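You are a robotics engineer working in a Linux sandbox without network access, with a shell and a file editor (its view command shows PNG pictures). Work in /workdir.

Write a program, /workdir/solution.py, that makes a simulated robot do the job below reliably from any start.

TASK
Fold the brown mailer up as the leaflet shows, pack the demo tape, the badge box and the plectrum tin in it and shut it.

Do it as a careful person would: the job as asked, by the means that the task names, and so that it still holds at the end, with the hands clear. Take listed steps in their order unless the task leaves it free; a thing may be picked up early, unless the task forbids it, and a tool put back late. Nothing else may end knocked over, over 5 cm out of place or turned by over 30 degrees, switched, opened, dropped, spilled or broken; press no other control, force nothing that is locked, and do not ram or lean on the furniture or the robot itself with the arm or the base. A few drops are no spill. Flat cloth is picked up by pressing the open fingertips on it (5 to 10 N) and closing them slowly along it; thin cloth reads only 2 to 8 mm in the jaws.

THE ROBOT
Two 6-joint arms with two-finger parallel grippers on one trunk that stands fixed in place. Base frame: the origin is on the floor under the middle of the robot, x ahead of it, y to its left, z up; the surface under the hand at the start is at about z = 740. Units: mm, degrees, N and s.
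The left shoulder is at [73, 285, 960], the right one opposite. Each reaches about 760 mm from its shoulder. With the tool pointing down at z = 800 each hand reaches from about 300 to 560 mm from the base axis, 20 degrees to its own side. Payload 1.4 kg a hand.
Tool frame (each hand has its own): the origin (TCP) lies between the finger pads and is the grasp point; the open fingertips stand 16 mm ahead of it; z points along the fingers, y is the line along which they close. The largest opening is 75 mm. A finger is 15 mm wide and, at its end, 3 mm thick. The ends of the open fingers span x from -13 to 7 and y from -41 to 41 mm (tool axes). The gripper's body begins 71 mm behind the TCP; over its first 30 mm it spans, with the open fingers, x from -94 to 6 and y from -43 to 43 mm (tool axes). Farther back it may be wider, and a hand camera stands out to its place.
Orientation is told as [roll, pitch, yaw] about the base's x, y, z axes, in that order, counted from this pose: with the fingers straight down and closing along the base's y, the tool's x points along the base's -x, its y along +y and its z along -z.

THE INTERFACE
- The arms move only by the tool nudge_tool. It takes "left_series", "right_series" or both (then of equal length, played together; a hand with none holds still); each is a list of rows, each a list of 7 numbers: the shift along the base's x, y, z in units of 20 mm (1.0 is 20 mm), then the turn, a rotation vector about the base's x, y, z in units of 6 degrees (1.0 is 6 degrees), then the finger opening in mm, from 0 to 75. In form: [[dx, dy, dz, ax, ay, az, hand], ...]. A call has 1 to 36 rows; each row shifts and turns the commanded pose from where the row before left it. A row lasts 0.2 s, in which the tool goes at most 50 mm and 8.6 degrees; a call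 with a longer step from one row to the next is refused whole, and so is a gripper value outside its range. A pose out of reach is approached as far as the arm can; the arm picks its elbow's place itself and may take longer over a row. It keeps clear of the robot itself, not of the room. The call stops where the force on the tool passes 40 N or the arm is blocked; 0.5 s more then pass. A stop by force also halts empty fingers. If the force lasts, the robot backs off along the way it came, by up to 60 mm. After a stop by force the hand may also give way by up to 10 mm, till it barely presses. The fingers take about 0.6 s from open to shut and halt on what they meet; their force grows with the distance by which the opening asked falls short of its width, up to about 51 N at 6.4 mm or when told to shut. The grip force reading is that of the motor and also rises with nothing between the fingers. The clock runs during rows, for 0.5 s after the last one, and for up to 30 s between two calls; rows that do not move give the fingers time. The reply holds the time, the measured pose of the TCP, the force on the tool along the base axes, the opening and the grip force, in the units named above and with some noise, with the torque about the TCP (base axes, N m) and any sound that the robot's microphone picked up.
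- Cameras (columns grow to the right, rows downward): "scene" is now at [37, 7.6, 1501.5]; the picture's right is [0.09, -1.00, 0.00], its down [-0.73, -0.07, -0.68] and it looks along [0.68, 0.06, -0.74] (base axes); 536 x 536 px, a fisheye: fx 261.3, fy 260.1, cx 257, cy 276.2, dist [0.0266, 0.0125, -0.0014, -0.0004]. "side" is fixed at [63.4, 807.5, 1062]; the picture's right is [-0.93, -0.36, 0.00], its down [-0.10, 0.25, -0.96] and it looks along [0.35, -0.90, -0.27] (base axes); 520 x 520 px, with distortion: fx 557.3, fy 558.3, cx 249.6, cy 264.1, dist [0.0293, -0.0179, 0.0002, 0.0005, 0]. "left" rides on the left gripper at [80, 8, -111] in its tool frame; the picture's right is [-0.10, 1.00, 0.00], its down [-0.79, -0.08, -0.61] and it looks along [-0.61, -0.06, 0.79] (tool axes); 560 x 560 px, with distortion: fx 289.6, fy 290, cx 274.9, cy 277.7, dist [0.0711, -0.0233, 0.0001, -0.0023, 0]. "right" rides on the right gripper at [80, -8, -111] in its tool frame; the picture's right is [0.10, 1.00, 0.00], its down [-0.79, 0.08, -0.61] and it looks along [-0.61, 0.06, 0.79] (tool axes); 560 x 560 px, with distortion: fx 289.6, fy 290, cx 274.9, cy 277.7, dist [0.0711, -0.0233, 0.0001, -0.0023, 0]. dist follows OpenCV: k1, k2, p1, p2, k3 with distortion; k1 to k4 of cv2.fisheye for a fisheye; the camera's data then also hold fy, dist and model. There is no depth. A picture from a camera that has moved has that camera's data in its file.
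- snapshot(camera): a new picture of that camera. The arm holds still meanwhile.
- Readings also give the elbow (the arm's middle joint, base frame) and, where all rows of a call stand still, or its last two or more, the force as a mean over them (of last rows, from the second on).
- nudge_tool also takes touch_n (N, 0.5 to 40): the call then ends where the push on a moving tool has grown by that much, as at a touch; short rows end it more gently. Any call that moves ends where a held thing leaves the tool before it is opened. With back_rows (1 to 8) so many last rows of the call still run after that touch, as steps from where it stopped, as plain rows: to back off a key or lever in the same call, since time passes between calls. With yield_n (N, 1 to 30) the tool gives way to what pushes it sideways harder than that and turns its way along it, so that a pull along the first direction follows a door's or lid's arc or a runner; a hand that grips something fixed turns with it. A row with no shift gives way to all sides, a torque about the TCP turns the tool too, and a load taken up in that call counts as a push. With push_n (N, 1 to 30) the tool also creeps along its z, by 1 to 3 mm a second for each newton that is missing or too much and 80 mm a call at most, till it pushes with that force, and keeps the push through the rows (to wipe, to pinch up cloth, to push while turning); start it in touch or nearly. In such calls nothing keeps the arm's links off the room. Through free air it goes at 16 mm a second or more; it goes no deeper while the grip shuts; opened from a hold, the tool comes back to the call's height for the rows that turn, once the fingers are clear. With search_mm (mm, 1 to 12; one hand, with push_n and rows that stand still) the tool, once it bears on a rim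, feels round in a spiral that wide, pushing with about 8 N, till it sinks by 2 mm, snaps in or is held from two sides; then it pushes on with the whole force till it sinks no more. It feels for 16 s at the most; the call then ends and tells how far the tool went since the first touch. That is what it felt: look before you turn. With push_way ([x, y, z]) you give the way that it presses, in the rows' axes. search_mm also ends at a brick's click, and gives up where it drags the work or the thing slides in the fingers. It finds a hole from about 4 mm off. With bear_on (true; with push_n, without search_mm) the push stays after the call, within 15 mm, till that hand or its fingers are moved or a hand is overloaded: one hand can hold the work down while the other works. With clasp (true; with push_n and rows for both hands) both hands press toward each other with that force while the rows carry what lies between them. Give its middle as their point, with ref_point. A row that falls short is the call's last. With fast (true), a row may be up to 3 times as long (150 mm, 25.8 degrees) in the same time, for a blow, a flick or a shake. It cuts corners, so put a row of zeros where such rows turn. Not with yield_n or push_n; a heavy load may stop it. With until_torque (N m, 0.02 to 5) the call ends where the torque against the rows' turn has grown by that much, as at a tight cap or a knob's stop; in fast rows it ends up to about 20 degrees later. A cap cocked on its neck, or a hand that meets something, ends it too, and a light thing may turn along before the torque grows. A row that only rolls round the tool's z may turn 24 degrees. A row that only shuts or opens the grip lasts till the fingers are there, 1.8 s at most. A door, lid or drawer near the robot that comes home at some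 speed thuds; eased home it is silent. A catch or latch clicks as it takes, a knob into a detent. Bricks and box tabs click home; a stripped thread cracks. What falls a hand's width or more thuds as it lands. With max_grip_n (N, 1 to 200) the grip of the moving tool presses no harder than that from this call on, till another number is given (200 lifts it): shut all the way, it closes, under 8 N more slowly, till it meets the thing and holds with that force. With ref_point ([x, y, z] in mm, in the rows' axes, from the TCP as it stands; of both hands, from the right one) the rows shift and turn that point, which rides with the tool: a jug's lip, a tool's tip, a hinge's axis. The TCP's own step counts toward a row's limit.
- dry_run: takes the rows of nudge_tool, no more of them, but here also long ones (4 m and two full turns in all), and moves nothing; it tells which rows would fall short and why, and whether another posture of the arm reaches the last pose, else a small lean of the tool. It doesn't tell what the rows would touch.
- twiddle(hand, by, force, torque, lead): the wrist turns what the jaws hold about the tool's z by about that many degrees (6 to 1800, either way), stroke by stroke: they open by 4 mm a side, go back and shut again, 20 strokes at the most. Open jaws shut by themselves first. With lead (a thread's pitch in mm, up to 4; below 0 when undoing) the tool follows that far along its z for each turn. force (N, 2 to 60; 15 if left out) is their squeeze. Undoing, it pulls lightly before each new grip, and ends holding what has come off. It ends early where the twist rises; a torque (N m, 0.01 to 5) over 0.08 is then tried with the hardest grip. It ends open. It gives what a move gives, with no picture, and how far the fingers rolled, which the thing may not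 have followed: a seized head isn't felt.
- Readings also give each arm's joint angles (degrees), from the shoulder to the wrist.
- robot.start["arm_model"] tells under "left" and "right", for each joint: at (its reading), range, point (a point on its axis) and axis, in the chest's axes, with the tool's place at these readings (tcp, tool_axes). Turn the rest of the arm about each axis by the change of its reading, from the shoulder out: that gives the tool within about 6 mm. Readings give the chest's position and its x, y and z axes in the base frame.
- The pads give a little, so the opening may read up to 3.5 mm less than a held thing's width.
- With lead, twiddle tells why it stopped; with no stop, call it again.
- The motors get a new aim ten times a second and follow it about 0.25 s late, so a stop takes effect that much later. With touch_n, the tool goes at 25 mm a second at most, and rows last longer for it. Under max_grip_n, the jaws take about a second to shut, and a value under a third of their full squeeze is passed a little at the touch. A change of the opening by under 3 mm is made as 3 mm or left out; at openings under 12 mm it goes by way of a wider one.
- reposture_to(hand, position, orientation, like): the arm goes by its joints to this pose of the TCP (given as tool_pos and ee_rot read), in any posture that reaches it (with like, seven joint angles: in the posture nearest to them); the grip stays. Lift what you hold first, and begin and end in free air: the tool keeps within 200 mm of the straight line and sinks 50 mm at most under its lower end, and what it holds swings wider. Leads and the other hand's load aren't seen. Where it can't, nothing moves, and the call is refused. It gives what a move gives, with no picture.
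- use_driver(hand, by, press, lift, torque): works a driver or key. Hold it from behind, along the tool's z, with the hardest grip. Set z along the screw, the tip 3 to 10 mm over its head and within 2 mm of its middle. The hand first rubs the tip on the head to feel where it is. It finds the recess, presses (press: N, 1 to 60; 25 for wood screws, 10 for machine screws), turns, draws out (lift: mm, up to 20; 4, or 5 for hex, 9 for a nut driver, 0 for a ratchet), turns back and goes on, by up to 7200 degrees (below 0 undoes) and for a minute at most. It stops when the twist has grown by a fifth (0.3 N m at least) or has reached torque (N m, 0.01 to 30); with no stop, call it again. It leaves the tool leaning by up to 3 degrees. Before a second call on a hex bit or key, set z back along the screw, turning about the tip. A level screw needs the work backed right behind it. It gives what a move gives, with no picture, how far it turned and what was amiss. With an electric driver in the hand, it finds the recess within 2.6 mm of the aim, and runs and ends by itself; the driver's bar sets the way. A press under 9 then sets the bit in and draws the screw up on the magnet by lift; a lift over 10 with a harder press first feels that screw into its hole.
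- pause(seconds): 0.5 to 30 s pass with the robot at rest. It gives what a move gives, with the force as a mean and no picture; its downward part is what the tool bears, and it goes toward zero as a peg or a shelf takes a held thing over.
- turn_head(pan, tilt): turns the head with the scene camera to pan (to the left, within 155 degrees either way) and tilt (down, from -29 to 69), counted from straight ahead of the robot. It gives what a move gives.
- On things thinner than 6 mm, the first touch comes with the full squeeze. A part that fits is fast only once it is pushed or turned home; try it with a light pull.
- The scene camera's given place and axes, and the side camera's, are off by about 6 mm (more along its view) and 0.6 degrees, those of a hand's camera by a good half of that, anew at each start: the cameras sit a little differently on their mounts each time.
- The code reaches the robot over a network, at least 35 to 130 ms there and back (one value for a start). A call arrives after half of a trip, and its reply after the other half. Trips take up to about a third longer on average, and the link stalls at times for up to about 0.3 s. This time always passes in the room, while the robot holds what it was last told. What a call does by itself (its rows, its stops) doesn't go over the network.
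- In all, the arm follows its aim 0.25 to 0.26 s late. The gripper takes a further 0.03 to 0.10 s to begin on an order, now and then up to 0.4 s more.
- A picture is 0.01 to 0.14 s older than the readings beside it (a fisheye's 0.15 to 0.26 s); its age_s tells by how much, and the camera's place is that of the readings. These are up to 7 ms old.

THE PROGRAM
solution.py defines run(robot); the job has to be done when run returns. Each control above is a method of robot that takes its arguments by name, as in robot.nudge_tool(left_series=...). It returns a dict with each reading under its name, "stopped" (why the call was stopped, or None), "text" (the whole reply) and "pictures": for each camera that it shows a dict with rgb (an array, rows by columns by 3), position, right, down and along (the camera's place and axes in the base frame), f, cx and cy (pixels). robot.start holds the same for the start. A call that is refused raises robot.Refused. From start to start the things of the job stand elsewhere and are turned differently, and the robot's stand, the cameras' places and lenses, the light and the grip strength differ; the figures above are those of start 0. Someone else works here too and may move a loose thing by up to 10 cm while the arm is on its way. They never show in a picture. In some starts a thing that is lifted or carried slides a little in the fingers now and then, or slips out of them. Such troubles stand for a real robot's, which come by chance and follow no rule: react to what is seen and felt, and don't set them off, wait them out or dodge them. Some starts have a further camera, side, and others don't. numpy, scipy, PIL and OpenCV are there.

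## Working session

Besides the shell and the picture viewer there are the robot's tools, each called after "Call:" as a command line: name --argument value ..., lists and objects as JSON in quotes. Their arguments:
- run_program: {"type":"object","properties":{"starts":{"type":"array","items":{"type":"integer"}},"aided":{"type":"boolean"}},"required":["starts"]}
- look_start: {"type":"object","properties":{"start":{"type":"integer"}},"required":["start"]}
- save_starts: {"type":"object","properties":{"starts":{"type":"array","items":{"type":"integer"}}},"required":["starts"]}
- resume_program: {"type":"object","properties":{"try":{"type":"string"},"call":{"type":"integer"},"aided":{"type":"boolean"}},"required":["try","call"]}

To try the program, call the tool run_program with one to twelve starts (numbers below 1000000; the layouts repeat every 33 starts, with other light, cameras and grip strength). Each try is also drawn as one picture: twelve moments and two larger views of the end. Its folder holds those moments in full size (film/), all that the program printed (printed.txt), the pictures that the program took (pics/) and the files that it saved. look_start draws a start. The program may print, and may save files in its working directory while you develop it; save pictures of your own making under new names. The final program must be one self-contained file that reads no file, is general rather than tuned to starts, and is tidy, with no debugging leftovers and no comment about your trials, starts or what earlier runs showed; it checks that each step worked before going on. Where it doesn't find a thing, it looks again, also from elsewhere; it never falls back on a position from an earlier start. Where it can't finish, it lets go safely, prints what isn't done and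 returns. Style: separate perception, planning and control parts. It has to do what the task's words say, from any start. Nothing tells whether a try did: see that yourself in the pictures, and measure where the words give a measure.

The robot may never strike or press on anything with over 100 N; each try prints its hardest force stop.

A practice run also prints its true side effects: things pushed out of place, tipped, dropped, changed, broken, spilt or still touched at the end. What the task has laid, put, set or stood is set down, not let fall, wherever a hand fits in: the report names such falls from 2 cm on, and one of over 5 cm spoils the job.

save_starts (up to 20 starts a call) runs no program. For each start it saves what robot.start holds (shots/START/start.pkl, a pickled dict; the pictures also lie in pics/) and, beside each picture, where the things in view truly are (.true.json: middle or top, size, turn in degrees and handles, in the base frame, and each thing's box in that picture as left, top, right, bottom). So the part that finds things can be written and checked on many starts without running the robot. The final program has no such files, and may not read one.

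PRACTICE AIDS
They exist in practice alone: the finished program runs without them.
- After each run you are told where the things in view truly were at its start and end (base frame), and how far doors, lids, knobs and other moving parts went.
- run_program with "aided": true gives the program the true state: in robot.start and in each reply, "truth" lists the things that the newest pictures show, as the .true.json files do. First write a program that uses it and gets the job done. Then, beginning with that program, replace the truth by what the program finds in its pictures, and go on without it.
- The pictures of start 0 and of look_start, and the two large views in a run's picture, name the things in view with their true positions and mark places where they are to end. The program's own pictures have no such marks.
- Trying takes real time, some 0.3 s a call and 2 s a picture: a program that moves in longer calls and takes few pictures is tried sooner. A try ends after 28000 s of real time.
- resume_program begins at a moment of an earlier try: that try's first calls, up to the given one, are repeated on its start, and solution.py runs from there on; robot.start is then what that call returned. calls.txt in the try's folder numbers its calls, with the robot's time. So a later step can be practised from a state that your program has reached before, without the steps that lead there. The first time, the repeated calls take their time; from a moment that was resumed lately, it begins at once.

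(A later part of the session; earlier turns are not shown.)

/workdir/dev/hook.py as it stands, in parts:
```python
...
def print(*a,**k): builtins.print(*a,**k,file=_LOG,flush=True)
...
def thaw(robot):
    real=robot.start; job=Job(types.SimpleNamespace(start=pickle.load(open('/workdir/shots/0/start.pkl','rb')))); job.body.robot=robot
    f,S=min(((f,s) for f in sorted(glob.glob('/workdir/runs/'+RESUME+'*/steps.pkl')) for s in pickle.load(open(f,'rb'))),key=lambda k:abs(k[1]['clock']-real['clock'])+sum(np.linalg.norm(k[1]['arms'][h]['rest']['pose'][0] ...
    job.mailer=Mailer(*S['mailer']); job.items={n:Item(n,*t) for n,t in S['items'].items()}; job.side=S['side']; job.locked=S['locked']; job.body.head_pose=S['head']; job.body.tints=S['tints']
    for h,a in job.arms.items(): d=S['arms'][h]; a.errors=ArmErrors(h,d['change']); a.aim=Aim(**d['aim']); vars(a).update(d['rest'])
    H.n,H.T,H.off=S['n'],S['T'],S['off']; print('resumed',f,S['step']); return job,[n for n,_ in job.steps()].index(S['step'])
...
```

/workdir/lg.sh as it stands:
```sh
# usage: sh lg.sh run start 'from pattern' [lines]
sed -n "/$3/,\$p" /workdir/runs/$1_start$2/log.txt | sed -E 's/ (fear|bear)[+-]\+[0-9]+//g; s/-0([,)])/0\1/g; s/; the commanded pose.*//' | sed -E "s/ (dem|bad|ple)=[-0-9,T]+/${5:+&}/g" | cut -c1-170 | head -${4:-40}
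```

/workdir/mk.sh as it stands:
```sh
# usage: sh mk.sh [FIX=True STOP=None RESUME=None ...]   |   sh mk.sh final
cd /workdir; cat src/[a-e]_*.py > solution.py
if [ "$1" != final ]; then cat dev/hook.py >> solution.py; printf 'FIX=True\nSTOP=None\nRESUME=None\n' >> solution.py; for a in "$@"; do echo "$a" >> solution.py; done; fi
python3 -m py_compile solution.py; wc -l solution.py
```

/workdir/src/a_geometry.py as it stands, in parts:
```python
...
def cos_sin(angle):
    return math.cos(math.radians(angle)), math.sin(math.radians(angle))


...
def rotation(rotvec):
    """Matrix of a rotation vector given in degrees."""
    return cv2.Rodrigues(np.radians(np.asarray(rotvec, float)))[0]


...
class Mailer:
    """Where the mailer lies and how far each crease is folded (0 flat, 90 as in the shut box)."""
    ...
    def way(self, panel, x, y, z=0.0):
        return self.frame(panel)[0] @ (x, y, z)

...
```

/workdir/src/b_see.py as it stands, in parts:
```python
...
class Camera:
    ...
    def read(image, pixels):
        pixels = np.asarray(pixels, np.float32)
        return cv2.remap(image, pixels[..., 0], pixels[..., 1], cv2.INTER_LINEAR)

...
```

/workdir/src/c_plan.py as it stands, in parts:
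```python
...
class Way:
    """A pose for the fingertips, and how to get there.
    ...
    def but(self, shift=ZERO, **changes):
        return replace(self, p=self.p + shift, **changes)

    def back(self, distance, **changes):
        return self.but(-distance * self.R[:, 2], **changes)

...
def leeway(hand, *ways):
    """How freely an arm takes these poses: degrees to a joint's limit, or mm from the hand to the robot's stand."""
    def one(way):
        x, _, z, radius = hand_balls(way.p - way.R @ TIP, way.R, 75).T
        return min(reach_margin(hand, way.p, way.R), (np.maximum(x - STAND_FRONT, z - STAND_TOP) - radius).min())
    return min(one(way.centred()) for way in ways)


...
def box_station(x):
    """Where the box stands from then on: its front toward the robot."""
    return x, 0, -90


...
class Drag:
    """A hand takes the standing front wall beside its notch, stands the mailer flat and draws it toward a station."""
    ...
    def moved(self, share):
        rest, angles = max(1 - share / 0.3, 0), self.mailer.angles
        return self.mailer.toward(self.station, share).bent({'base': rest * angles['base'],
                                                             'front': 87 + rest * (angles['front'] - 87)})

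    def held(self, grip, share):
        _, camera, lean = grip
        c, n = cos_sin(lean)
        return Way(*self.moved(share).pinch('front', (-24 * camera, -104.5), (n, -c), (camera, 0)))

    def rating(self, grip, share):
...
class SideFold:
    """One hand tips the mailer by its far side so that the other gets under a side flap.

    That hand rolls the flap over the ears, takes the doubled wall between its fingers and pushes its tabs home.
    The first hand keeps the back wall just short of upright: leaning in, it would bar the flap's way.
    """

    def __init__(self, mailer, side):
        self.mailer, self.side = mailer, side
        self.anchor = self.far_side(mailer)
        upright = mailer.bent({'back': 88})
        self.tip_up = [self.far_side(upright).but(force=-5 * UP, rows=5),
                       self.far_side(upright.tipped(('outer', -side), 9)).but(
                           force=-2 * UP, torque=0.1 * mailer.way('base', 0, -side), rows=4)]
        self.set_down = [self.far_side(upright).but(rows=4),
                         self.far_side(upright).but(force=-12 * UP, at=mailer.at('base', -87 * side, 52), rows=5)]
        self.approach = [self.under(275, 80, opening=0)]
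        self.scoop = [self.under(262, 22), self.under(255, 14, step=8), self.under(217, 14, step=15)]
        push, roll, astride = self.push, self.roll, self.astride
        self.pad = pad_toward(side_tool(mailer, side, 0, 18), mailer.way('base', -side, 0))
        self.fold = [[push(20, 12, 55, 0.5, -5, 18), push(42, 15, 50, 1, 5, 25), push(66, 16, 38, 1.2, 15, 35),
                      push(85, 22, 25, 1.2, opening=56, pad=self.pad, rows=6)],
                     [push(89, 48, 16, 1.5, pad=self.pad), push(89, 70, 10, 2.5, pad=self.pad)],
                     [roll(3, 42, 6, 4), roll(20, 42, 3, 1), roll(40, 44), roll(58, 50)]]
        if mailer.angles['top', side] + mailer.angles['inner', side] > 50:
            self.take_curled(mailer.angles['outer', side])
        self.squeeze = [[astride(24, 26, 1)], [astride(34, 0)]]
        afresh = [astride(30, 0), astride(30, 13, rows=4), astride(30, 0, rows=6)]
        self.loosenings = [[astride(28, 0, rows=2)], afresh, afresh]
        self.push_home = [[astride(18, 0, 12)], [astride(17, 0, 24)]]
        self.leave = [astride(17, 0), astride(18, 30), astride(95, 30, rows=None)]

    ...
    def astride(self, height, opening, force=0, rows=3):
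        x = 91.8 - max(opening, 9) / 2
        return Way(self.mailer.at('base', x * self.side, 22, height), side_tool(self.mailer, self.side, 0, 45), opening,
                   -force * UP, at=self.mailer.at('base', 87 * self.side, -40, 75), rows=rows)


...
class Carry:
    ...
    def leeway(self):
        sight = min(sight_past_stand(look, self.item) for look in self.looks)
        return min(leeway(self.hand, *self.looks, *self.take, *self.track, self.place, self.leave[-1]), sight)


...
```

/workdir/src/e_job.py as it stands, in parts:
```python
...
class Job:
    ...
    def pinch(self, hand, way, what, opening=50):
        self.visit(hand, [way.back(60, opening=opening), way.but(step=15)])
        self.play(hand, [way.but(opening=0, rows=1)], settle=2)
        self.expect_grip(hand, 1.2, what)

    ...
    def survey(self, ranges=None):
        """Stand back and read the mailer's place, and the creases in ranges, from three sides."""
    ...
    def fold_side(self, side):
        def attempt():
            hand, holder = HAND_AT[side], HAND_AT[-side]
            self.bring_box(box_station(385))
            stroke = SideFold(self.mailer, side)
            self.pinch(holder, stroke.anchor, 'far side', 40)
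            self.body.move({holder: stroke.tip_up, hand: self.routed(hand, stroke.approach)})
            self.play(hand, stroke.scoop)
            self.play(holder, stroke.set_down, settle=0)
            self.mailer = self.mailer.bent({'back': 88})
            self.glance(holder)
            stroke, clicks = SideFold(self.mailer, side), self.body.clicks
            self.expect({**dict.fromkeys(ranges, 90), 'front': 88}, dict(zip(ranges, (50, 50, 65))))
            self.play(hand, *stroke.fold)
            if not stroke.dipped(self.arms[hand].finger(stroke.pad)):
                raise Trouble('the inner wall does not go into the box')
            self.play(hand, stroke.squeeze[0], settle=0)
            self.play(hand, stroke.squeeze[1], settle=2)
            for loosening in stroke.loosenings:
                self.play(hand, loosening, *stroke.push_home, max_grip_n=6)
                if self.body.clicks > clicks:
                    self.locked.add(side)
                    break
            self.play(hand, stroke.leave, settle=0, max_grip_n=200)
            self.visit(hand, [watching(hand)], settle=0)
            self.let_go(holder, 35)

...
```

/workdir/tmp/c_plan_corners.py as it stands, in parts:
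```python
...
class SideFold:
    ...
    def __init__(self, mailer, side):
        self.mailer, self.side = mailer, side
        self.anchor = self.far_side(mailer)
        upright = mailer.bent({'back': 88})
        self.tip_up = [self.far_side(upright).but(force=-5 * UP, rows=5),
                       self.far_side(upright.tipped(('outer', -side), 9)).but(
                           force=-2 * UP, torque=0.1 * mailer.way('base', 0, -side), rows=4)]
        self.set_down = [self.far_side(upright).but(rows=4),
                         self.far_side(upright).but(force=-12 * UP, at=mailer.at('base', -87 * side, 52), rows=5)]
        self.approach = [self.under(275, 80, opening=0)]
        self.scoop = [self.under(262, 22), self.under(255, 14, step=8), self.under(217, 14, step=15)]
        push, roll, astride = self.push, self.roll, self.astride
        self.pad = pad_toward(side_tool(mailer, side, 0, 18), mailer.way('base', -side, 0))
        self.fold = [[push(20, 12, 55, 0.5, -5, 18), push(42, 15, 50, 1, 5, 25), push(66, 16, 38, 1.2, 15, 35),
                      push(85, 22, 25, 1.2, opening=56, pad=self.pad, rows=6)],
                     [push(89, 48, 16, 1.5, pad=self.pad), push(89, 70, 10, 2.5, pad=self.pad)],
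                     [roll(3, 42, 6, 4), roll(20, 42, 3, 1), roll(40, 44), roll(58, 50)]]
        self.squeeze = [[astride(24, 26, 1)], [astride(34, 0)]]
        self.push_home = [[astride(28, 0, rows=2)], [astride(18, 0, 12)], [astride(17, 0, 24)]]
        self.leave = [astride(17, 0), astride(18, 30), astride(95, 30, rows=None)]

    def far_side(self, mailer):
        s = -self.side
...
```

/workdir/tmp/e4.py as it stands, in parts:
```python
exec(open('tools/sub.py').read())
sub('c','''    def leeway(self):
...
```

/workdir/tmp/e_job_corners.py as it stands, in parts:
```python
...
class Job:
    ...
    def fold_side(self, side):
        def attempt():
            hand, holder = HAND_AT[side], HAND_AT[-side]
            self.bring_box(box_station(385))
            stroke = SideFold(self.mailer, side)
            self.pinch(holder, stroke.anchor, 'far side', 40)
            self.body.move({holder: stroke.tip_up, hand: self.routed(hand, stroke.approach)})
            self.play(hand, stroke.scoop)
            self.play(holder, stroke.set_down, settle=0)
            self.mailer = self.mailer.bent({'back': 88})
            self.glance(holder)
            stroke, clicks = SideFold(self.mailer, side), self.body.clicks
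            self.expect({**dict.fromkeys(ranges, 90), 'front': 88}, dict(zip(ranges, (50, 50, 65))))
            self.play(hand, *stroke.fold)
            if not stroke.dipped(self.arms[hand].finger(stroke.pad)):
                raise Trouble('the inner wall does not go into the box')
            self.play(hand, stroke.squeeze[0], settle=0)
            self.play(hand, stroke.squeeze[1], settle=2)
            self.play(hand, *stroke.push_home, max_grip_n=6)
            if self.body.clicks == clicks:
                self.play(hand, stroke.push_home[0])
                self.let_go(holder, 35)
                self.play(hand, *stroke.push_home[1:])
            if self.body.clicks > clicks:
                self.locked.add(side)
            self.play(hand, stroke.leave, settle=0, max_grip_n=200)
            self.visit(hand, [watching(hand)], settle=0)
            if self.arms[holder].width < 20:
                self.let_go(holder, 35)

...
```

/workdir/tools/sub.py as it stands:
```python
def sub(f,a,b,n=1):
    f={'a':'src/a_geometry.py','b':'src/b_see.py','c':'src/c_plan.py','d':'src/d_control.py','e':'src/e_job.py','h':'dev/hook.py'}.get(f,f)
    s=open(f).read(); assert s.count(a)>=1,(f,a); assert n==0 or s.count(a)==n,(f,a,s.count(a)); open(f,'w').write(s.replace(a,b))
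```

```bash
cd /workdir; sh lg.sh 091 7 '^235 ' 80
```

```text
235 squeeze l(-88,24,34) F(2,3,-2) e(1,3,0) r(1,0,0) w8.4 top-=75 inner-=105 @=377,-5,-90 
236 push_home l(-88,24,34) F(0,-1,4) e(1,3,6) r(1,0,0) w8.4  
237 push_home l(-88,23,30) F(-2,-8,23) e(1,2,12) r(2,0,0) w8.4  
238 push_home l(-90,19,24) F(-1,-10,30) e(-1,-2,7) r(1,1,0) w8.4 back=89 top-=76 
239 push_home l(-90,21,28) F(2,1,-1) e(0,0,-2) r(0,0,0) w9.0 back=88 bear+=92 top-=85 inner-=96 @=377,-6,-90 heard: click, click
240 push_home l(-89,19,24) F(-1,-9,21) e(1,-2,6) r(0,0,0) w9.0 back=89 
241 push_home l(-89,16,18) F(0,-8,27) e(-1,-5,1) r(0,1,0) w9.0 @=377,-5,-90 
242 leave l(-80,22,95) F(0,0,-1) e(-2,1,0) r(0,0,0) w30.1 outer+=0 inner-=95 
243 attempt l(-245,5,238) F(0,0,1) e(0,1,0) r(0,0,0) w30.1  
244 let_go r(85,3,100) F(0,0,0) e(2,0,-4) r(0,0,0) w35.0 bear+=89 @=377,-6,-90 
248 SURVEY 824/938=0.88 0.3s d (1,1,0) back-1 outer-+4 top-+8 inner--3  
== 248 roll the right wall sim 507 real 147
249 pinch l(-89,-6,41) F(1,0,1) e(-1,-2,-1) r(-1,0,0) w40.0  
250 pinch l(-88,-6,41) F(0,-1,-1) e(-1,-1,-1) r(-1,0,0) w8.7 bear+=88 @=377,-5,-90 
251 approach l(-93,-7,41) F(2,1,0) e(-1,-2,-1) r(-1,0,0) w8.7 r(277,-2,78) F(-1,0,0) e(0,0,-2) r(0,0,0) w0.0 @=377,-4,-90 T9 
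252 scoop r(219,-5,12) F(0,1,-1) e(0,-2,-2) r(0,0,0) w0.0  
253 set_down l(-87,-10,39) F(-1,0,11) e(-3,-5,-3) r(-2,1,0) w8.7 outer+=8 top+=5 inner+=4 @=377,-3,-90 
255 GLANCE 286/361=0.79 0.1s d (-2,1,0) outer+-8 top-+8  
256 fold r(84,16,123) F(0,0,0) e(0,-1,-1) r(0,0,0) w56.1 fear+=90 bear+=90 outer+=90 top+=8 inner+=7 @=378,-4,-89 
257 fold r(48,19,93) F(2,-1,1) e(4,1,-4) r(0,-1,-1) w56.1 top+=60 inner+=13 
258 fold r(57,19,34) F(-1,1,3) e(2,2,-1) r(0,0,0) w34.7 top+=99 inner+=51 
259 squeeze r(78,20,31) F(1,-4,8) e(1,3,7) r(1,0,0) w25.4 inner+=61 
260 squeeze r(87,22,32) F(-2,2,-4) e(-3,3,-2) r(1,0,0) w8.4 front=86 top+=68 inner+=112 top-=86 @=378,0,-90 
261 push_home r(87,22,31) F(0,-1,6) e(-3,3,3) r(1,0,0) w8.4  
262 push_home r(87,21,32) F(1,-2,2) e(-3,3,4) r(1,0,0) w8.4  
263 push_home r(87,21,32) F(1,-1,3) e(-3,3,4) r(1,0,0) w8.4  
264 leave r(81,18,93) F(1,0,-1) e(2,1,-2) r(0,0,0) w30.4 fear+=88 bear+=87 outer+=52 top+=53 inner+=62 @=378,0,-89 
265 attempt r(241,0,236) F(0,1,0) e(1,1,-3) r(0,0,0) w30.4 back=86 lid=-46 
266 let_go l(-82,-23,99) F(0,0,-1) e(0,1,1) r(0,0,0) w34.7 front=88 back=87 top-=85 inner-=94 
267 pose_both outer+=51 
270 SURVEY 755/948=0.80 0.4s d (1,-1,0) back-0 outer+-0 top++8 inner+-8 top-+8  
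271 pinch l(-87,-5,42) F(1,0,1) e(-1,-2,0) r(0,0,0) w39.7  
272 pinch l(-88,-5,42) F(0,-1,0) e(-1,-1,0) r(0,0,0) w8.7 inner-=95 @=378,-1,-89 
273 approach l(-88,-6,41) F(-1,-1,3) e(-1,-2,-1) r(-1,0,0) w8.7 r(157,23,118) F(1,0,1) e(0,0,-4) r(0,0,0) w75.0 outer+=50 
274 scoop r(141,21,38) F(0,0,1) e(1,-1,-4) r(-1,0,0) w75.0 @=379,-1,-89 
275 set_down l(-88,-10,40) F(0,1,10) e(0,-5,-2) r(-1,0,0) w8.7  
277 GLANCE 281/336=0.84 0.1s d (-3,0,-1) top++8 inner+-8 top-+8  
278 fold r(91,19,59) F(2,-1,0) e(-2,2,-1) r(0,2,0) w75.0 back=88 fear+=90 bear+=90 outer+=90 
279 fold r(61,15,27) F(-1,0,2) e(3,-4,-7) r(-1,1,0) w34.4 fear+=89 bear+=89 outer+=88 top+=71 inner+=86 @=378,0,-89 
280 squeeze r(80,16,23) F(-1,-3,6) e(0,-3,-1) r(-1,1,0) w26.4 outer+=89 top+=78 inner+=85 
281 squeeze r(87,16,26) F(-4,1,-3) e(-1,-2,-8) r(-1,1,1) w8.7 front=87 fear+=90 bear+=90 outer+=90 top+=70 inner+=110 
282 push_home r(87,17,24) F(-1,0,3) e(-1,-3,-4) r(-1,1,1) w8.7 @=378,0,-90 
283 push_home r(87,15,22) F(1,-4,22) e(-1,-5,4) r(-1,1,1) w8.7  
284 push_home r(89,11,16) F(0,-8,33) e(0,-8,-1) r(-2,0,1) w8.7 top+=71 @=378,0,-89 
285 push_home r(87,17,26) F(-2,0,-1) e(-1,-2,-4) r(0,1,0) w9.9 top+=69 
286 push_home r(87,16,23) F(1,-6,22) e(-1,-3,5) r(0,1,1) w9.9  
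287 push_home r(88,12,17) F(2,-5,31) e(0,-6,0) r(-1,1,1) w9.9  
288 push_home r(88,19,27) F(-4,1,0) e(-1,0,-3) r(0,1,0) w9.3 top+=71 inner+=109 
289 push_home r(87,18,22) F(0,-5,19) e(-1,-1,4) r(0,1,1) w9.6 front=89 top+=82 inner+=98 heard: click, click
290 push_home r(89,14,15) F(2,-5,29) e(1,-5,-2) r(-1,1,1) w9.3 top+=89 inner+=91 
291 leave r(81,22,94) F(1,1,-2) e(3,3,-1) r(0,1,0) w29.8 inner+=90 
292 attempt r(242,0,236) F(-1,1,0) e(2,1,-3) r(-1,0,0) w29.8 back=89 
293 let_go l(-88,-23,98) F(0,0,-1) e(-1,1,-1) r(0,0,0) w34.7 inner-=94 
297 SURVEY 792/892=0.89 0.3s d (1,0,0) back-1 outer++0 top++1 inner+-0 top-+8  
== 297 pack the badge box sim 603 real 421
298 pose_both l(-399,-40,365) F(0,1,0) e(1,0,7) r(1,0,0) w34.7 r(401,-53,362) F(0,0,0) e(2,1,3) r(1,1,-1) w29.8  
END front=89 back=89 lid=-46 fear+=90 bear+=90 outer+=90 top+=89 inner+=90 wing+=-1 fear-=90 bear-=90 outer-=90 top-=85 inner-=94 wing-=-1 @=378,0,-89 sim 606 real 427
```

```bash
cd /workdir; cat > tmp/e.py <<'E'
exec(open('tools/sub.py').read())
sub('c','''        afresh = [astride(30, 0), astride(30, 13, rows=4), astride(30, 0, rows=6)]
        self.loosenings = [[astride(28, 0, rows=2)], afresh, afresh]
        self.push_home = [[astride(18, 0, 12)], [astride(17, 0, 24)]]
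''','''        self.push_home = [[astride(28, 0, rows=2)], [astride(18, 0, 12)], [astride(17, 0, 24)]]
        self.press_tight = [[astride(22, 0, rows=5)], [astride(17, 0, 20)]]
        self.slacken = [[astride(17, 13, 20)], [astride(17, 0, 24)]]
''')
sub('c','''    The first hand keeps the back wall just short of upright: leaning in, it would bar the flap's way.
''','''    They only go in under a light grip; where they don't, the grip goes from tight to slack while the push lasts.
    The first hand keeps the back wall just short of upright: leaning in, it would bar the flap's way.
''')
sub('e','''            for loosening in stroke.loosenings:
                self.play(hand, loosening, *stroke.push_home, max_grip_n=6)
                if self.body.clicks > clicks:
                    self.locked.add(side)
                    break
''','''            self.play(hand, *stroke.push_home, max_grip_n=6)
            for _ in range(3):
                if self.body.clicks == clicks:
                    self.play(hand, *stroke.press_tight, max_grip_n=200)
                    self.play(hand, *stroke.slacken, max_grip_n=6)
            if self.body.clicks > clicks:
                self.locked.add(side)
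''')
E
python3 tmp/e.py
cat > dev/t_side.py <<'E'
_play=Job.play
def play(self,hand,*ph,**o):
    if o.get('max_grip_n')==6 and len(ph)==3:
        if hand=='left': o['max_grip_n']=200
        else: ph=[[w.but(opening=12) for w in p] for p in ph]
    _play(self,hand,*ph,**o)
Job.play=play
E
sh mk.sh FIX=False "RESUME='086'" "STOP='pack the badge box'" "$(cat dev/t_side.py)"
```

```text
2370 solution.py
```

Call:
resume_program --try "086_start7" --call 223 --aided true

```text
start 7: the program ran to its end; ended at 554 s after 50 calls; force stops 0; side effects: none; picture: runs/092_start7/film.png
truly, at the start (base frame, mm): brown mailer middle [419.0, 142.0, 741.0], turned -132.0 degrees; demo tape middle [341.0, 376.0, 775.0], turned -97.0 degrees; brown mailer inside top [422.0, 139.0, 743.0], turned -132.0 degrees; badge box middle [549.0, -192.0, 749.0], turned 79.0 degrees; plectrum tin middle [415.0, -286.0, 748.0], turned 51.0 degrees; brown mailer front wall middle [350.0, 204.0, 741.0], turned to 0.0 degrees (shut 90.0, open 0.0); brown mailer right inner wall middle [281.0, -12.0, 741.0], turned to 0.0 degrees (shut 90.0, open 0.0); brown mailer right wall top middle [307.0, 17.0, 741.0], turned to 0.0 degrees (shut 90.0, open 0.0); brown mailer right front ear middle [275.0, 119.0, 741.0], turned to -0.0 degrees (shut 90.0, open 0.0); brown mailer right back ear middle [412.0, -3.0, 741.0], turned to 0.0 degrees (shut 90.0, open 0.0); brown mailer left front ear middle [426.0, 287.0, 741.0], turned to -0.0 degrees (shut 90.0, open 0.0); brown mailer right outer wall middle [334.0, 47.0, 741.0], turned to -0.0 degrees (shut 90.0, open 0.0); brown mailer right lid wing middle [484.0, -60.0, 741.0], turned to 0.0 degrees (shut 90.0, open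 0.0); brown mailer left outer wall middle [504.0, 237.0, 741.0], turned to -0.0 degrees (shut 90.0, open 0.0); brown mailer back wall middle [488.0, 80.0, 741.0], turned to -0.0 degrees (shut 90.0, open 0.0); brown mailer left wall top middle [531.0, 266.0, 741.0], turned to 0.0 degrees (shut 90.0, open 0.0)
truly, at the end (base frame, mm): brown mailer middle [378.0, -3.0, 741.0], turned -89.0 degrees; demo tape middle [335.0, 469.0, 775.0], turned -45.0 degrees; brown mailer inside top [382.0, -3.0, 743.0], turned -89.0 degrees; badge box middle [534.0, -473.0, 749.0], turned -1.0 degrees; plectrum tin middle [411.0, -475.0, 748.0], turned 0.0 degrees; brown mailer left lid wing middle [476.0, 105.0, 851.0], turned to -1.3 degrees (shut 90.0, open 0.0); brown mailer right lid wing middle [478.0, -108.0, 851.0], turned to -1.2 degrees (shut 90.0, open 0.0); brown mailer right wall top middle [379.0, -90.0, 814.0], turned to 90.6 degrees (shut 90.0, open 0.0); brown mailer left wall top middle [377.0, 85.0, 814.0], turned to 92.4 degrees (shut 90.0, open 0.0)
truly, parts that move: brown mailer front wall turns from 90 (shut) to 0 (open) degrees: 0 at the start, 0 to 89 on the way, 89 at the end; brown mailer right inner wall turns from 90 (shut) to 0 (open) degrees: 0 at the start, 0 to 108.4 on the way, 88.8 at the end; brown mailer right wall top turns from 90 (shut) to 0 (open) degrees: 0 at the start, -0.5 to 99.6 on the way, 90.6 at the end; brown mailer right front ear turns from 90 (shut) to 0 (open) degrees: -0 at the start, -0 to 90 on the way, 89.5 at the end; brown mailer right back ear turns from 90 (shut) to 0 (open) degrees: 0 at the start, 0 to 91.4 on the way, 89.5 at the end; brown mailer left front ear turns from 90 (shut) to 0 (open) degrees: -0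 at the start, -0 to 90 on the way, 89.5 at the end; brown mailer right outer wall turns from 90 (shut) to 0 (open) degrees: -0 at the start, -0 to 90.3 on the way, 89.6 at the end; brown mailer right lid wing turns from 90 (shut) to 0 (open) degrees: 0 at the start, -1.3 to 0 on the way, -1.2 at the end
```

```bash
cd /workdir; grep -E 'squeeze|push_home|press_tight|slacken|leave|END|Start' runs/092_start7/log.txt | cut -c1-170
```

```text
234 squeeze l(-80,23,30) F(-1,-0,4) e(-1,3,6) r(1,1,0) w25.7 inner-=61 
235 squeeze l(-89,24,33) F(2,2,-3) e(-1,2,-1) r(0,0,0) w8.4 back=87 outer+=0 top-=70 inner-=110 @=376,-5,-90 
236 push_home l(-88,24,32) F(-0,-1,6) e(-0,1,4) r(0,-0,0) w8.4  
237 push_home l(-88,23,29) F(-1,-8,22) e(-0,0,11) r(1,0,-0) w8.4  
238 push_home l(-90,19,23) F(-1,-9,30) e(-2,-4,6) r(0,1,-0) w8.4 top-=71 
239 press_tight l(-89,25,32) F(-3,-5,5) e(-1,3,10) r(2,1,0) w8.4 inner-=109 @=377,-5,-90 
240 press_tight l(-90,20,24) F(-3,-8,28) e(-2,-2,7) r(1,1,-0) w8.4  
241 slacken l(-91,18,18) F(-4,-6,25) e(-6,-3,1) r(-1,2,-0) w14.3 top-=94 inner-=86 @=377,-4,-90 heard: click, click
242 slacken l(-90,15,16) F(-2,-1,24) e(-3,-7,-1) r(-1,1,-1) w10.8  
243 leave l(-78,25,97) F(0,0,-1) e(-1,3,2) r(0,0,0) w29.8 back=88 top-=93 @=376,-4,-90 T1 
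260 squeeze r(78,21,27) F(0,-1,5) e(-0,3,3) r(1,-0,-0) w26.4 top+=99 inner+=62 
261 squeeze r(86,22,31) F(-2,1,-4) e(-1,3,-3) r(0,0,-0) w8.4 back=87 top+=72 inner+=108 @=378,-3,-90 
262 push_home r(87,20,26) F(-0,-0,1) e(-1,1,-2) r(0,0,-0) w12.4 top+=80 inner+=99 
263 push_home r(86,19,21) F(2,-5,21) e(-1,-1,3) r(0,-0,0) w12.7 front=89 top+=90 inner+=90 heard: click, click
264 push_home r(89,15,15) F(2,-5,29) e(1,-4,-2) r(-1,-1,0) w12.7 @=378,-2,-90 
265 leave r(81,21,93) F(0,-1,-1) e(2,2,-2) r(1,-0,-0) w29.4 top+=91 inner+=89 
END front=89 back=89 lid=-46 fear+=90 bear+=90 outer+=90 top+=91 inner+=89 wing+=-1 fear-=90 bear-=90 outer-=90 top-=92 inner-=87 wing-=-1 @=378,-3,-89 dem=335,469,775,-4
```

```bash
cd /workdir; cat > dev/t_tip.py <<'E'
_fs=Job.fold_side
def fs(self,side): self.survey(); _fs(self,side)
Job.fold_side=fs
E
sed -i "s#glob.glob('/workdir/runs/'+RESUME+'\*/steps.pkl')#glob.glob('/workdir/runs/'+RESUME+'*/steps.pkl')#" dev/hook.py
sh mk.sh FIX=False "RESUME='086_start14'" "STOP='roll the right wall'" "$(cat dev/t_tip.py)"
```

```text
2366 solution.py
```

Call:
resume_program --try "086_start14" --call 220 --aided true

```text
start 14: the program ran to its end; ended at 556 s after 51 calls; force stops 0; side effects: none; picture: runs/093_start14/film.png
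truly, at the start (base frame, mm): brown mailer middle [441.0, -41.0, 741.0], turned 156.0 degrees; demo tape middle [320.0, 246.0, 775.0], turned -92.0 degrees; brown mailer inside top [439.0, -45.0, 743.0], turned 156.0 degrees; badge box middle [595.0, -288.0, 749.0], turned 109.0 degrees; plectrum tin middle [410.0, -418.0, 748.0], turned -73.0 degrees; brown mailer right inner wall middle [252.0, 42.0, 741.0], turned to 0.0 degrees (shut 90.0, open 0.0); brown mailer right wall top middle [288.0, 26.0, 741.0], turned to 0.0 degrees (shut 90.0, open 0.0); brown mailer right outer wall middle [324.0, 10.0, 741.0], turned to -0.0 degrees (shut 90.0, open 0.0); brown mailer lid middle [366.0, -210.0, 741.0], turned to -0.0 degrees (shut 90.0, open 0.0); brown mailer right front ear middle [375.0, 88.0, 741.0], turned to -0.0 degrees (shut 90.0, open 0.0); brown mailer tuck flap middle [331.0, -290.0, 741.0], turned to -0.0 degrees (shut 90.0, open 0.0); brown mailer right lid wing middle [269.0, -166.0, 741.0], turned to 0.0 degrees (shut 90.0, open 0.0); brown mailer right back ear middle [301.0, -80.0, 741.0], turned to 0.0 degrees (shut 90.0, open 0.0); brown mailer back wall middle [403.0, -126.0, 741.0], turned to -0.0 degrees (shut 90.0, open 0.0); brown mailer left lid wing middle [464.0, -252.0, 741.0], turned to 0.0 degrees (shut 90.0, open 0.0); brown mailer front wall middle [478.0, 44.0, 741.0], turned to 0.0 degrees (shut 90.0, open 0.0)
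truly, at the end (base frame, mm): brown mailer middle [378.0, -3.0, 741.0], turned -89.0 degrees; demo tape middle [331.0, 465.0, 775.0], turned -45.0 degrees; brown mailer inside top [382.0, -3.0, 743.0], turned -89.0 degrees; badge box middle [524.0, -476.0, 749.0], turned 0.0 degrees; plectrum tin middle [407.0, -473.0, 748.0], turned 0.0 degrees; brown mailer left lid wing middle [473.0, 105.0, 852.0], turned to -1.3 degrees (shut 90.0, open 0.0); brown mailer right inner wall middle [382.0, -210.0, 742.0], turned to 0.3 degrees (shut 90.0, open 0.0); brown mailer right lid wing middle [477.0, -108.0, 852.0], turned to -1.2 degrees (shut 90.0, open 0.0); brown mailer left wall top middle [376.0, 84.0, 815.0], turned to 89.8 degrees (shut 90.0, open 0.0); brown mailer right wall top middle [381.0, -171.0, 742.0], turned to -0.2 degrees (shut 90.0, open 0.0)
truly, parts that move: brown mailer right inner wall turns from 90 (shut) to 0 (open) degrees: 0 at the start, 0 to 0.3 on the way, 0.3 at the end; brown mailer right wall top turns from 90 (shut) to 0 (open) degrees: 0 at the start, -0.3 to 0 on the way, -0.2 at the end; brown mailer right outer wall turns from 90 (shut) to 0 (open) degrees: -0 at the start, -0 to 8.2 on the way, 0.3 at the end; brown mailer lid turns from 90 (shut) to 0 (open) degrees: -0 at the start, -45.2 to -0 on the way, -44.9 at the end; brown mailer right front ear turns from 90 (shut) to 0 (open) degrees: -0 at the start, -0 to 88.7 on the way, 86.8 at the end; brown mailer tuck flap turns from 90 (shut) to 0 (open) degrees: -0 at the start, -0 to -0 on the way, 0 at the end; brown mailer right lid wing turns from 90 (shut) to 0 (open) degrees: 0 at the start, -1.2 to 0 on the way, -1.2 at the end; brown mailer right back ear turns from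 90 (shut) to 0 (open) degrees: 0 at the start, 0 to 91.5 on the way, 87.4 at the end
```

```bash
cd /workdir; sh lg.sh 093 14 '^==' 40
```

```text
== 214 roll the left wall sim 0 real 37
215 pose_both base=-37 front=75 back=78 lid=-45 fear+=89 bear+=87 wing+=-1 fear-=88 bear-=87 wing-=-1 @=360,-1,-90 T37 
218 SURVEY 790/968=0.82 0.5s d (-1,-1,0) front+16 back-7  
219 drag r(400,-28,358) F(-1,0,-1) e(-5,-5,-1) r(-1,0,0) w0.0 back=69 
219 pinch l(-233,26,240) F(0,-1,0) e(-210,29,133) r(85,-52,-66) w30.0  
Starting over: the left hand does not reach [393.  87. 919.].
220 pose_both l(-233,26,240) F(0,-2,-1) e(3,-1,2) r(-1,0,0) w30.0 r(242,22,236) F(-1,-1,0) e(-2,-5,-3) r(-1,0,1) w0.0  
223 SURVEY 859/977=0.88 0.5s d (-1,-2,0) front+12  
224 drag l(-393,-25,364) F(-1,0,2) e(3,-2,5) r(0,0,1) w30.0  
225 pinch r(22,-11,105) F(0,2,-1) e(-4,-5,-3) r(0,1,0) w50.2  
226 pinch r(24,-10,104) F(0,-1,1) e(-3,-5,-4) r(0,0,-1) w2.1 base=-36 front=88 fear+=87 outer+=1 @=359,0,-91 T36 
227 track r(23,-60,45) F(0,-1,1) e(-4,-10,-3) r(2,0,7) w2.1 base=0 front=84 @=368,4,-83 T1 
228 let_go r(43,-64,103) F(1,-1,0) e(-5,-7,-2) r(2,1,5) w50.4 back=68 outer+=0 @=369,4,-83 
229 pose_both l(-224,34,242) F(0,-1,1) e(4,0,3) r(-1,0,0) w30.0 r(245,-26,234) F(-1,-1,0) e(-3,-2,-5) r(-1,0,1) w50.4  
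232 SURVEY 805/868=0.93 0.2s d (0,0,1)  
233 drag r(395,-99,356) F(-1,0,0) e(-6,-6,-2) r(-1,1,0) w50.4  
234 pinch l(25,-60,50) F(0,0,1) e(0,0,2) r(0,0,0) w50.0  
235 pinch l(26,-62,51) F(-2,-1,0) e(1,-1,3) r(0,0,0) w2.5 @=369,4,-83 T1 
236 track l(26,-58,50) F(-1,0,-1) e(1,-3,2) r(0,0,1) w2.5 front=87 back=69 @=377,-5,-90 
237 let_go l(26,-61,109) F(0,-1,-1) e(3,-2,1) r(0,0,1) w49.6 @=377,-6,-90 
238 pose_both l(-239,-3,239) F(0,1,0) e(2,-2,1) r(-1,0,0) w49.6 r(236,-6,233) F(0,-2,0) e(-3,-5,-5) r(-1,0,1) w50.4  
241 SURVEY 880/934=0.94 0.2s d (1,0,1)  
242 pinch r(83,45,54) F(-1,0,0) e(-4,-4,-2) r(-1,0,0) w40.4  
243 pinch r(88,43,54) F(1,0,0) e(-4,-4,-2) r(-1,0,0) w2.1 bear+=90 @=377,-2,-89 
244 approach r(95,26,46) F(0,0,0) e(-4,-4,-3) r(-1,0,1) w2.1 l(-269,-9,80) F(0,0,1) e(2,-1,0) r(-1,0,0) w0.0 back=89 bear+=89 outer+=8 @=378,-2,-90 T8 
245 scoop l(-212,-7,16) F(-1,1,-1) e(1,1,2) r(0,0,0) w0.0 bear+=90 outer-=1 
246 set_down r(88,24,45) F(2,0,10) e(-3,-6,-5) r(-2,0,-1) w2.1 back=88 bear+=91 outer+=1 outer-=11 top-=6 inner-=6 @=378,-2,-90 
248 GLANCE 238/303=0.79 0.1s d (-2,-2,1) outer--11 top--6  
249 fold l(-81,18,125) F(-1,0,1) e(3,-2,1) r(0,-1,0) w55.9 back=89 fear-=90 bear-=90 outer-=90 top-=10 inner-=8 @=378,-3,-89 T1 
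250 fold l(-46,23,94) F(-1,-1,1) e(-1,3,-3) r(0,0,1) w55.9 back=88 top-=60 inner-=14 @=378,-3,-89 
251 fold l(-57,21,36) F(0,-1,2) e(-1,1,2) r(0,0,1) w36.2 top-=99 inner-=49 
252 squeeze l(-80,21,32) F(-2,-5,9) e(-2,1,8) r(1,0,1) w24.7 inner-=62 
253 squeeze l(-86,21,35) F(3,3,-2) e(0,1,1) r(0,0,1) w8.5 outer+=0 top-=74 inner-=106 
254 push_home l(-86,21,35) F(-1,-1,6) e(0,1,7) r(1,0,0) w9.2 top-=75 
255 push_home l(-88,22,23) F(-1,-3,17) e(-1,2,5) r(1,0,1) w9.4 top-=85 inner-=96 heard: click, click
256 push_home l(-89,19,19) F(-1,-2,26) e(-3,-1,2) r(0,1,0) w9.4 top-=90 inner-=90 
257 leave l(-75,21,98) F(-1,0,-1) e(1,1,3) r(0,-1,0) w29.6 back=89 bear+=92 @=378,-3,-89 T1 
258 attempt l(-236,4,238) F(0,1,0) e(2,2,-1) r(-1,0,0) w29.6 front=88 
259 let_go r(84,0,102) F(-1,2,0) e(-6,-2,-2) r(-1,1,0) w35.1 bear+=87 @=378,-3,-89 
260 pose_both l(-236,4,238) F(0,0,0) e(2,2,-1) r(-1,0,0) w29.6 r(238,-10,234) F(-1,-1,0) e(-4,-3,-4) r(-1,0,1) w35.1  
```

```bash
cd /workdir; cat > tmp/e.py <<'E'
exec(open('tools/sub.py').read())
sub('c','''        _, camera, lean = grip
        c, n = cos_sin(lean)
        return Way(*self.moved(share).pinch('front', (-24 * camera, -104.5), (n, -c), (camera, 0)))
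''','''        (_, camera, lean), moved = grip, self.moved(share)
        c, n = cos_sin(lean)
        p, R = moved.pinch('front', (-24 * camera, -104.5), (n, -c), (camera, 0))
        return Way(p, rotation(moved.way('base', -0.6 * moved.angles['base'], 0)) @ R)
''')
E
python3 tmp/e.py; cat > tmp/t.py <<'E'
exec(open('/workdir/tools/lib.py').read())
rng=np.random.default_rng(0); out=[]
for k in range(24):
    m=Mailer(rng.uniform(290,430),rng.uniform(-100,100),rng.uniform(-110,-70),{'base':rng.uniform(-50,-33),'front':88,'back':76,'lid':-45})
    d=Drag(m,box_station(385)); out.append((round(leeway(d.hand,d.grip.back(60),d.grip,*d.track)),round(np.degrees(np.arcsin(-d.grip.R[0,2])))))
print(out)
E
python3 tmp/t.py
```

```text
[(12, 10), (12, 11), (11, 12), (-6, 19), (1, 17), (23, 10), (27, 3), (9, 12), (18, 15), (21, 8), (3, 16), (15, 9), (24, 11), (-1, 14), (3, 20), (26, 7), (28, 7), (21, 13), (13, 14), (20, 7), (8, 11), (27, 8), (36, 4), (38, 4)]
```

```bash
cd /workdir; sed -i "s/-0.6 \* moved.angles\['base'\]/-0.75 * moved.angles['base']/" src/c_plan.py; python3 tmp/t.py; sh mk.sh FIX=False
```

```text
[(22, 3), (21, 5), (21, 5), (7, 12), (11, 5), (29, 5), (32, -1), (19, 6), (26, 8), (29, 2), (15, 10), (23, 4), (31, 5), (12, 7), (15, 6), (32, 2), (25, 10), (27, 8), (22, 8), (28, 2), (18, 6), (33, 3), (40, 0), (41, -1)]
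2362 solution.py
```

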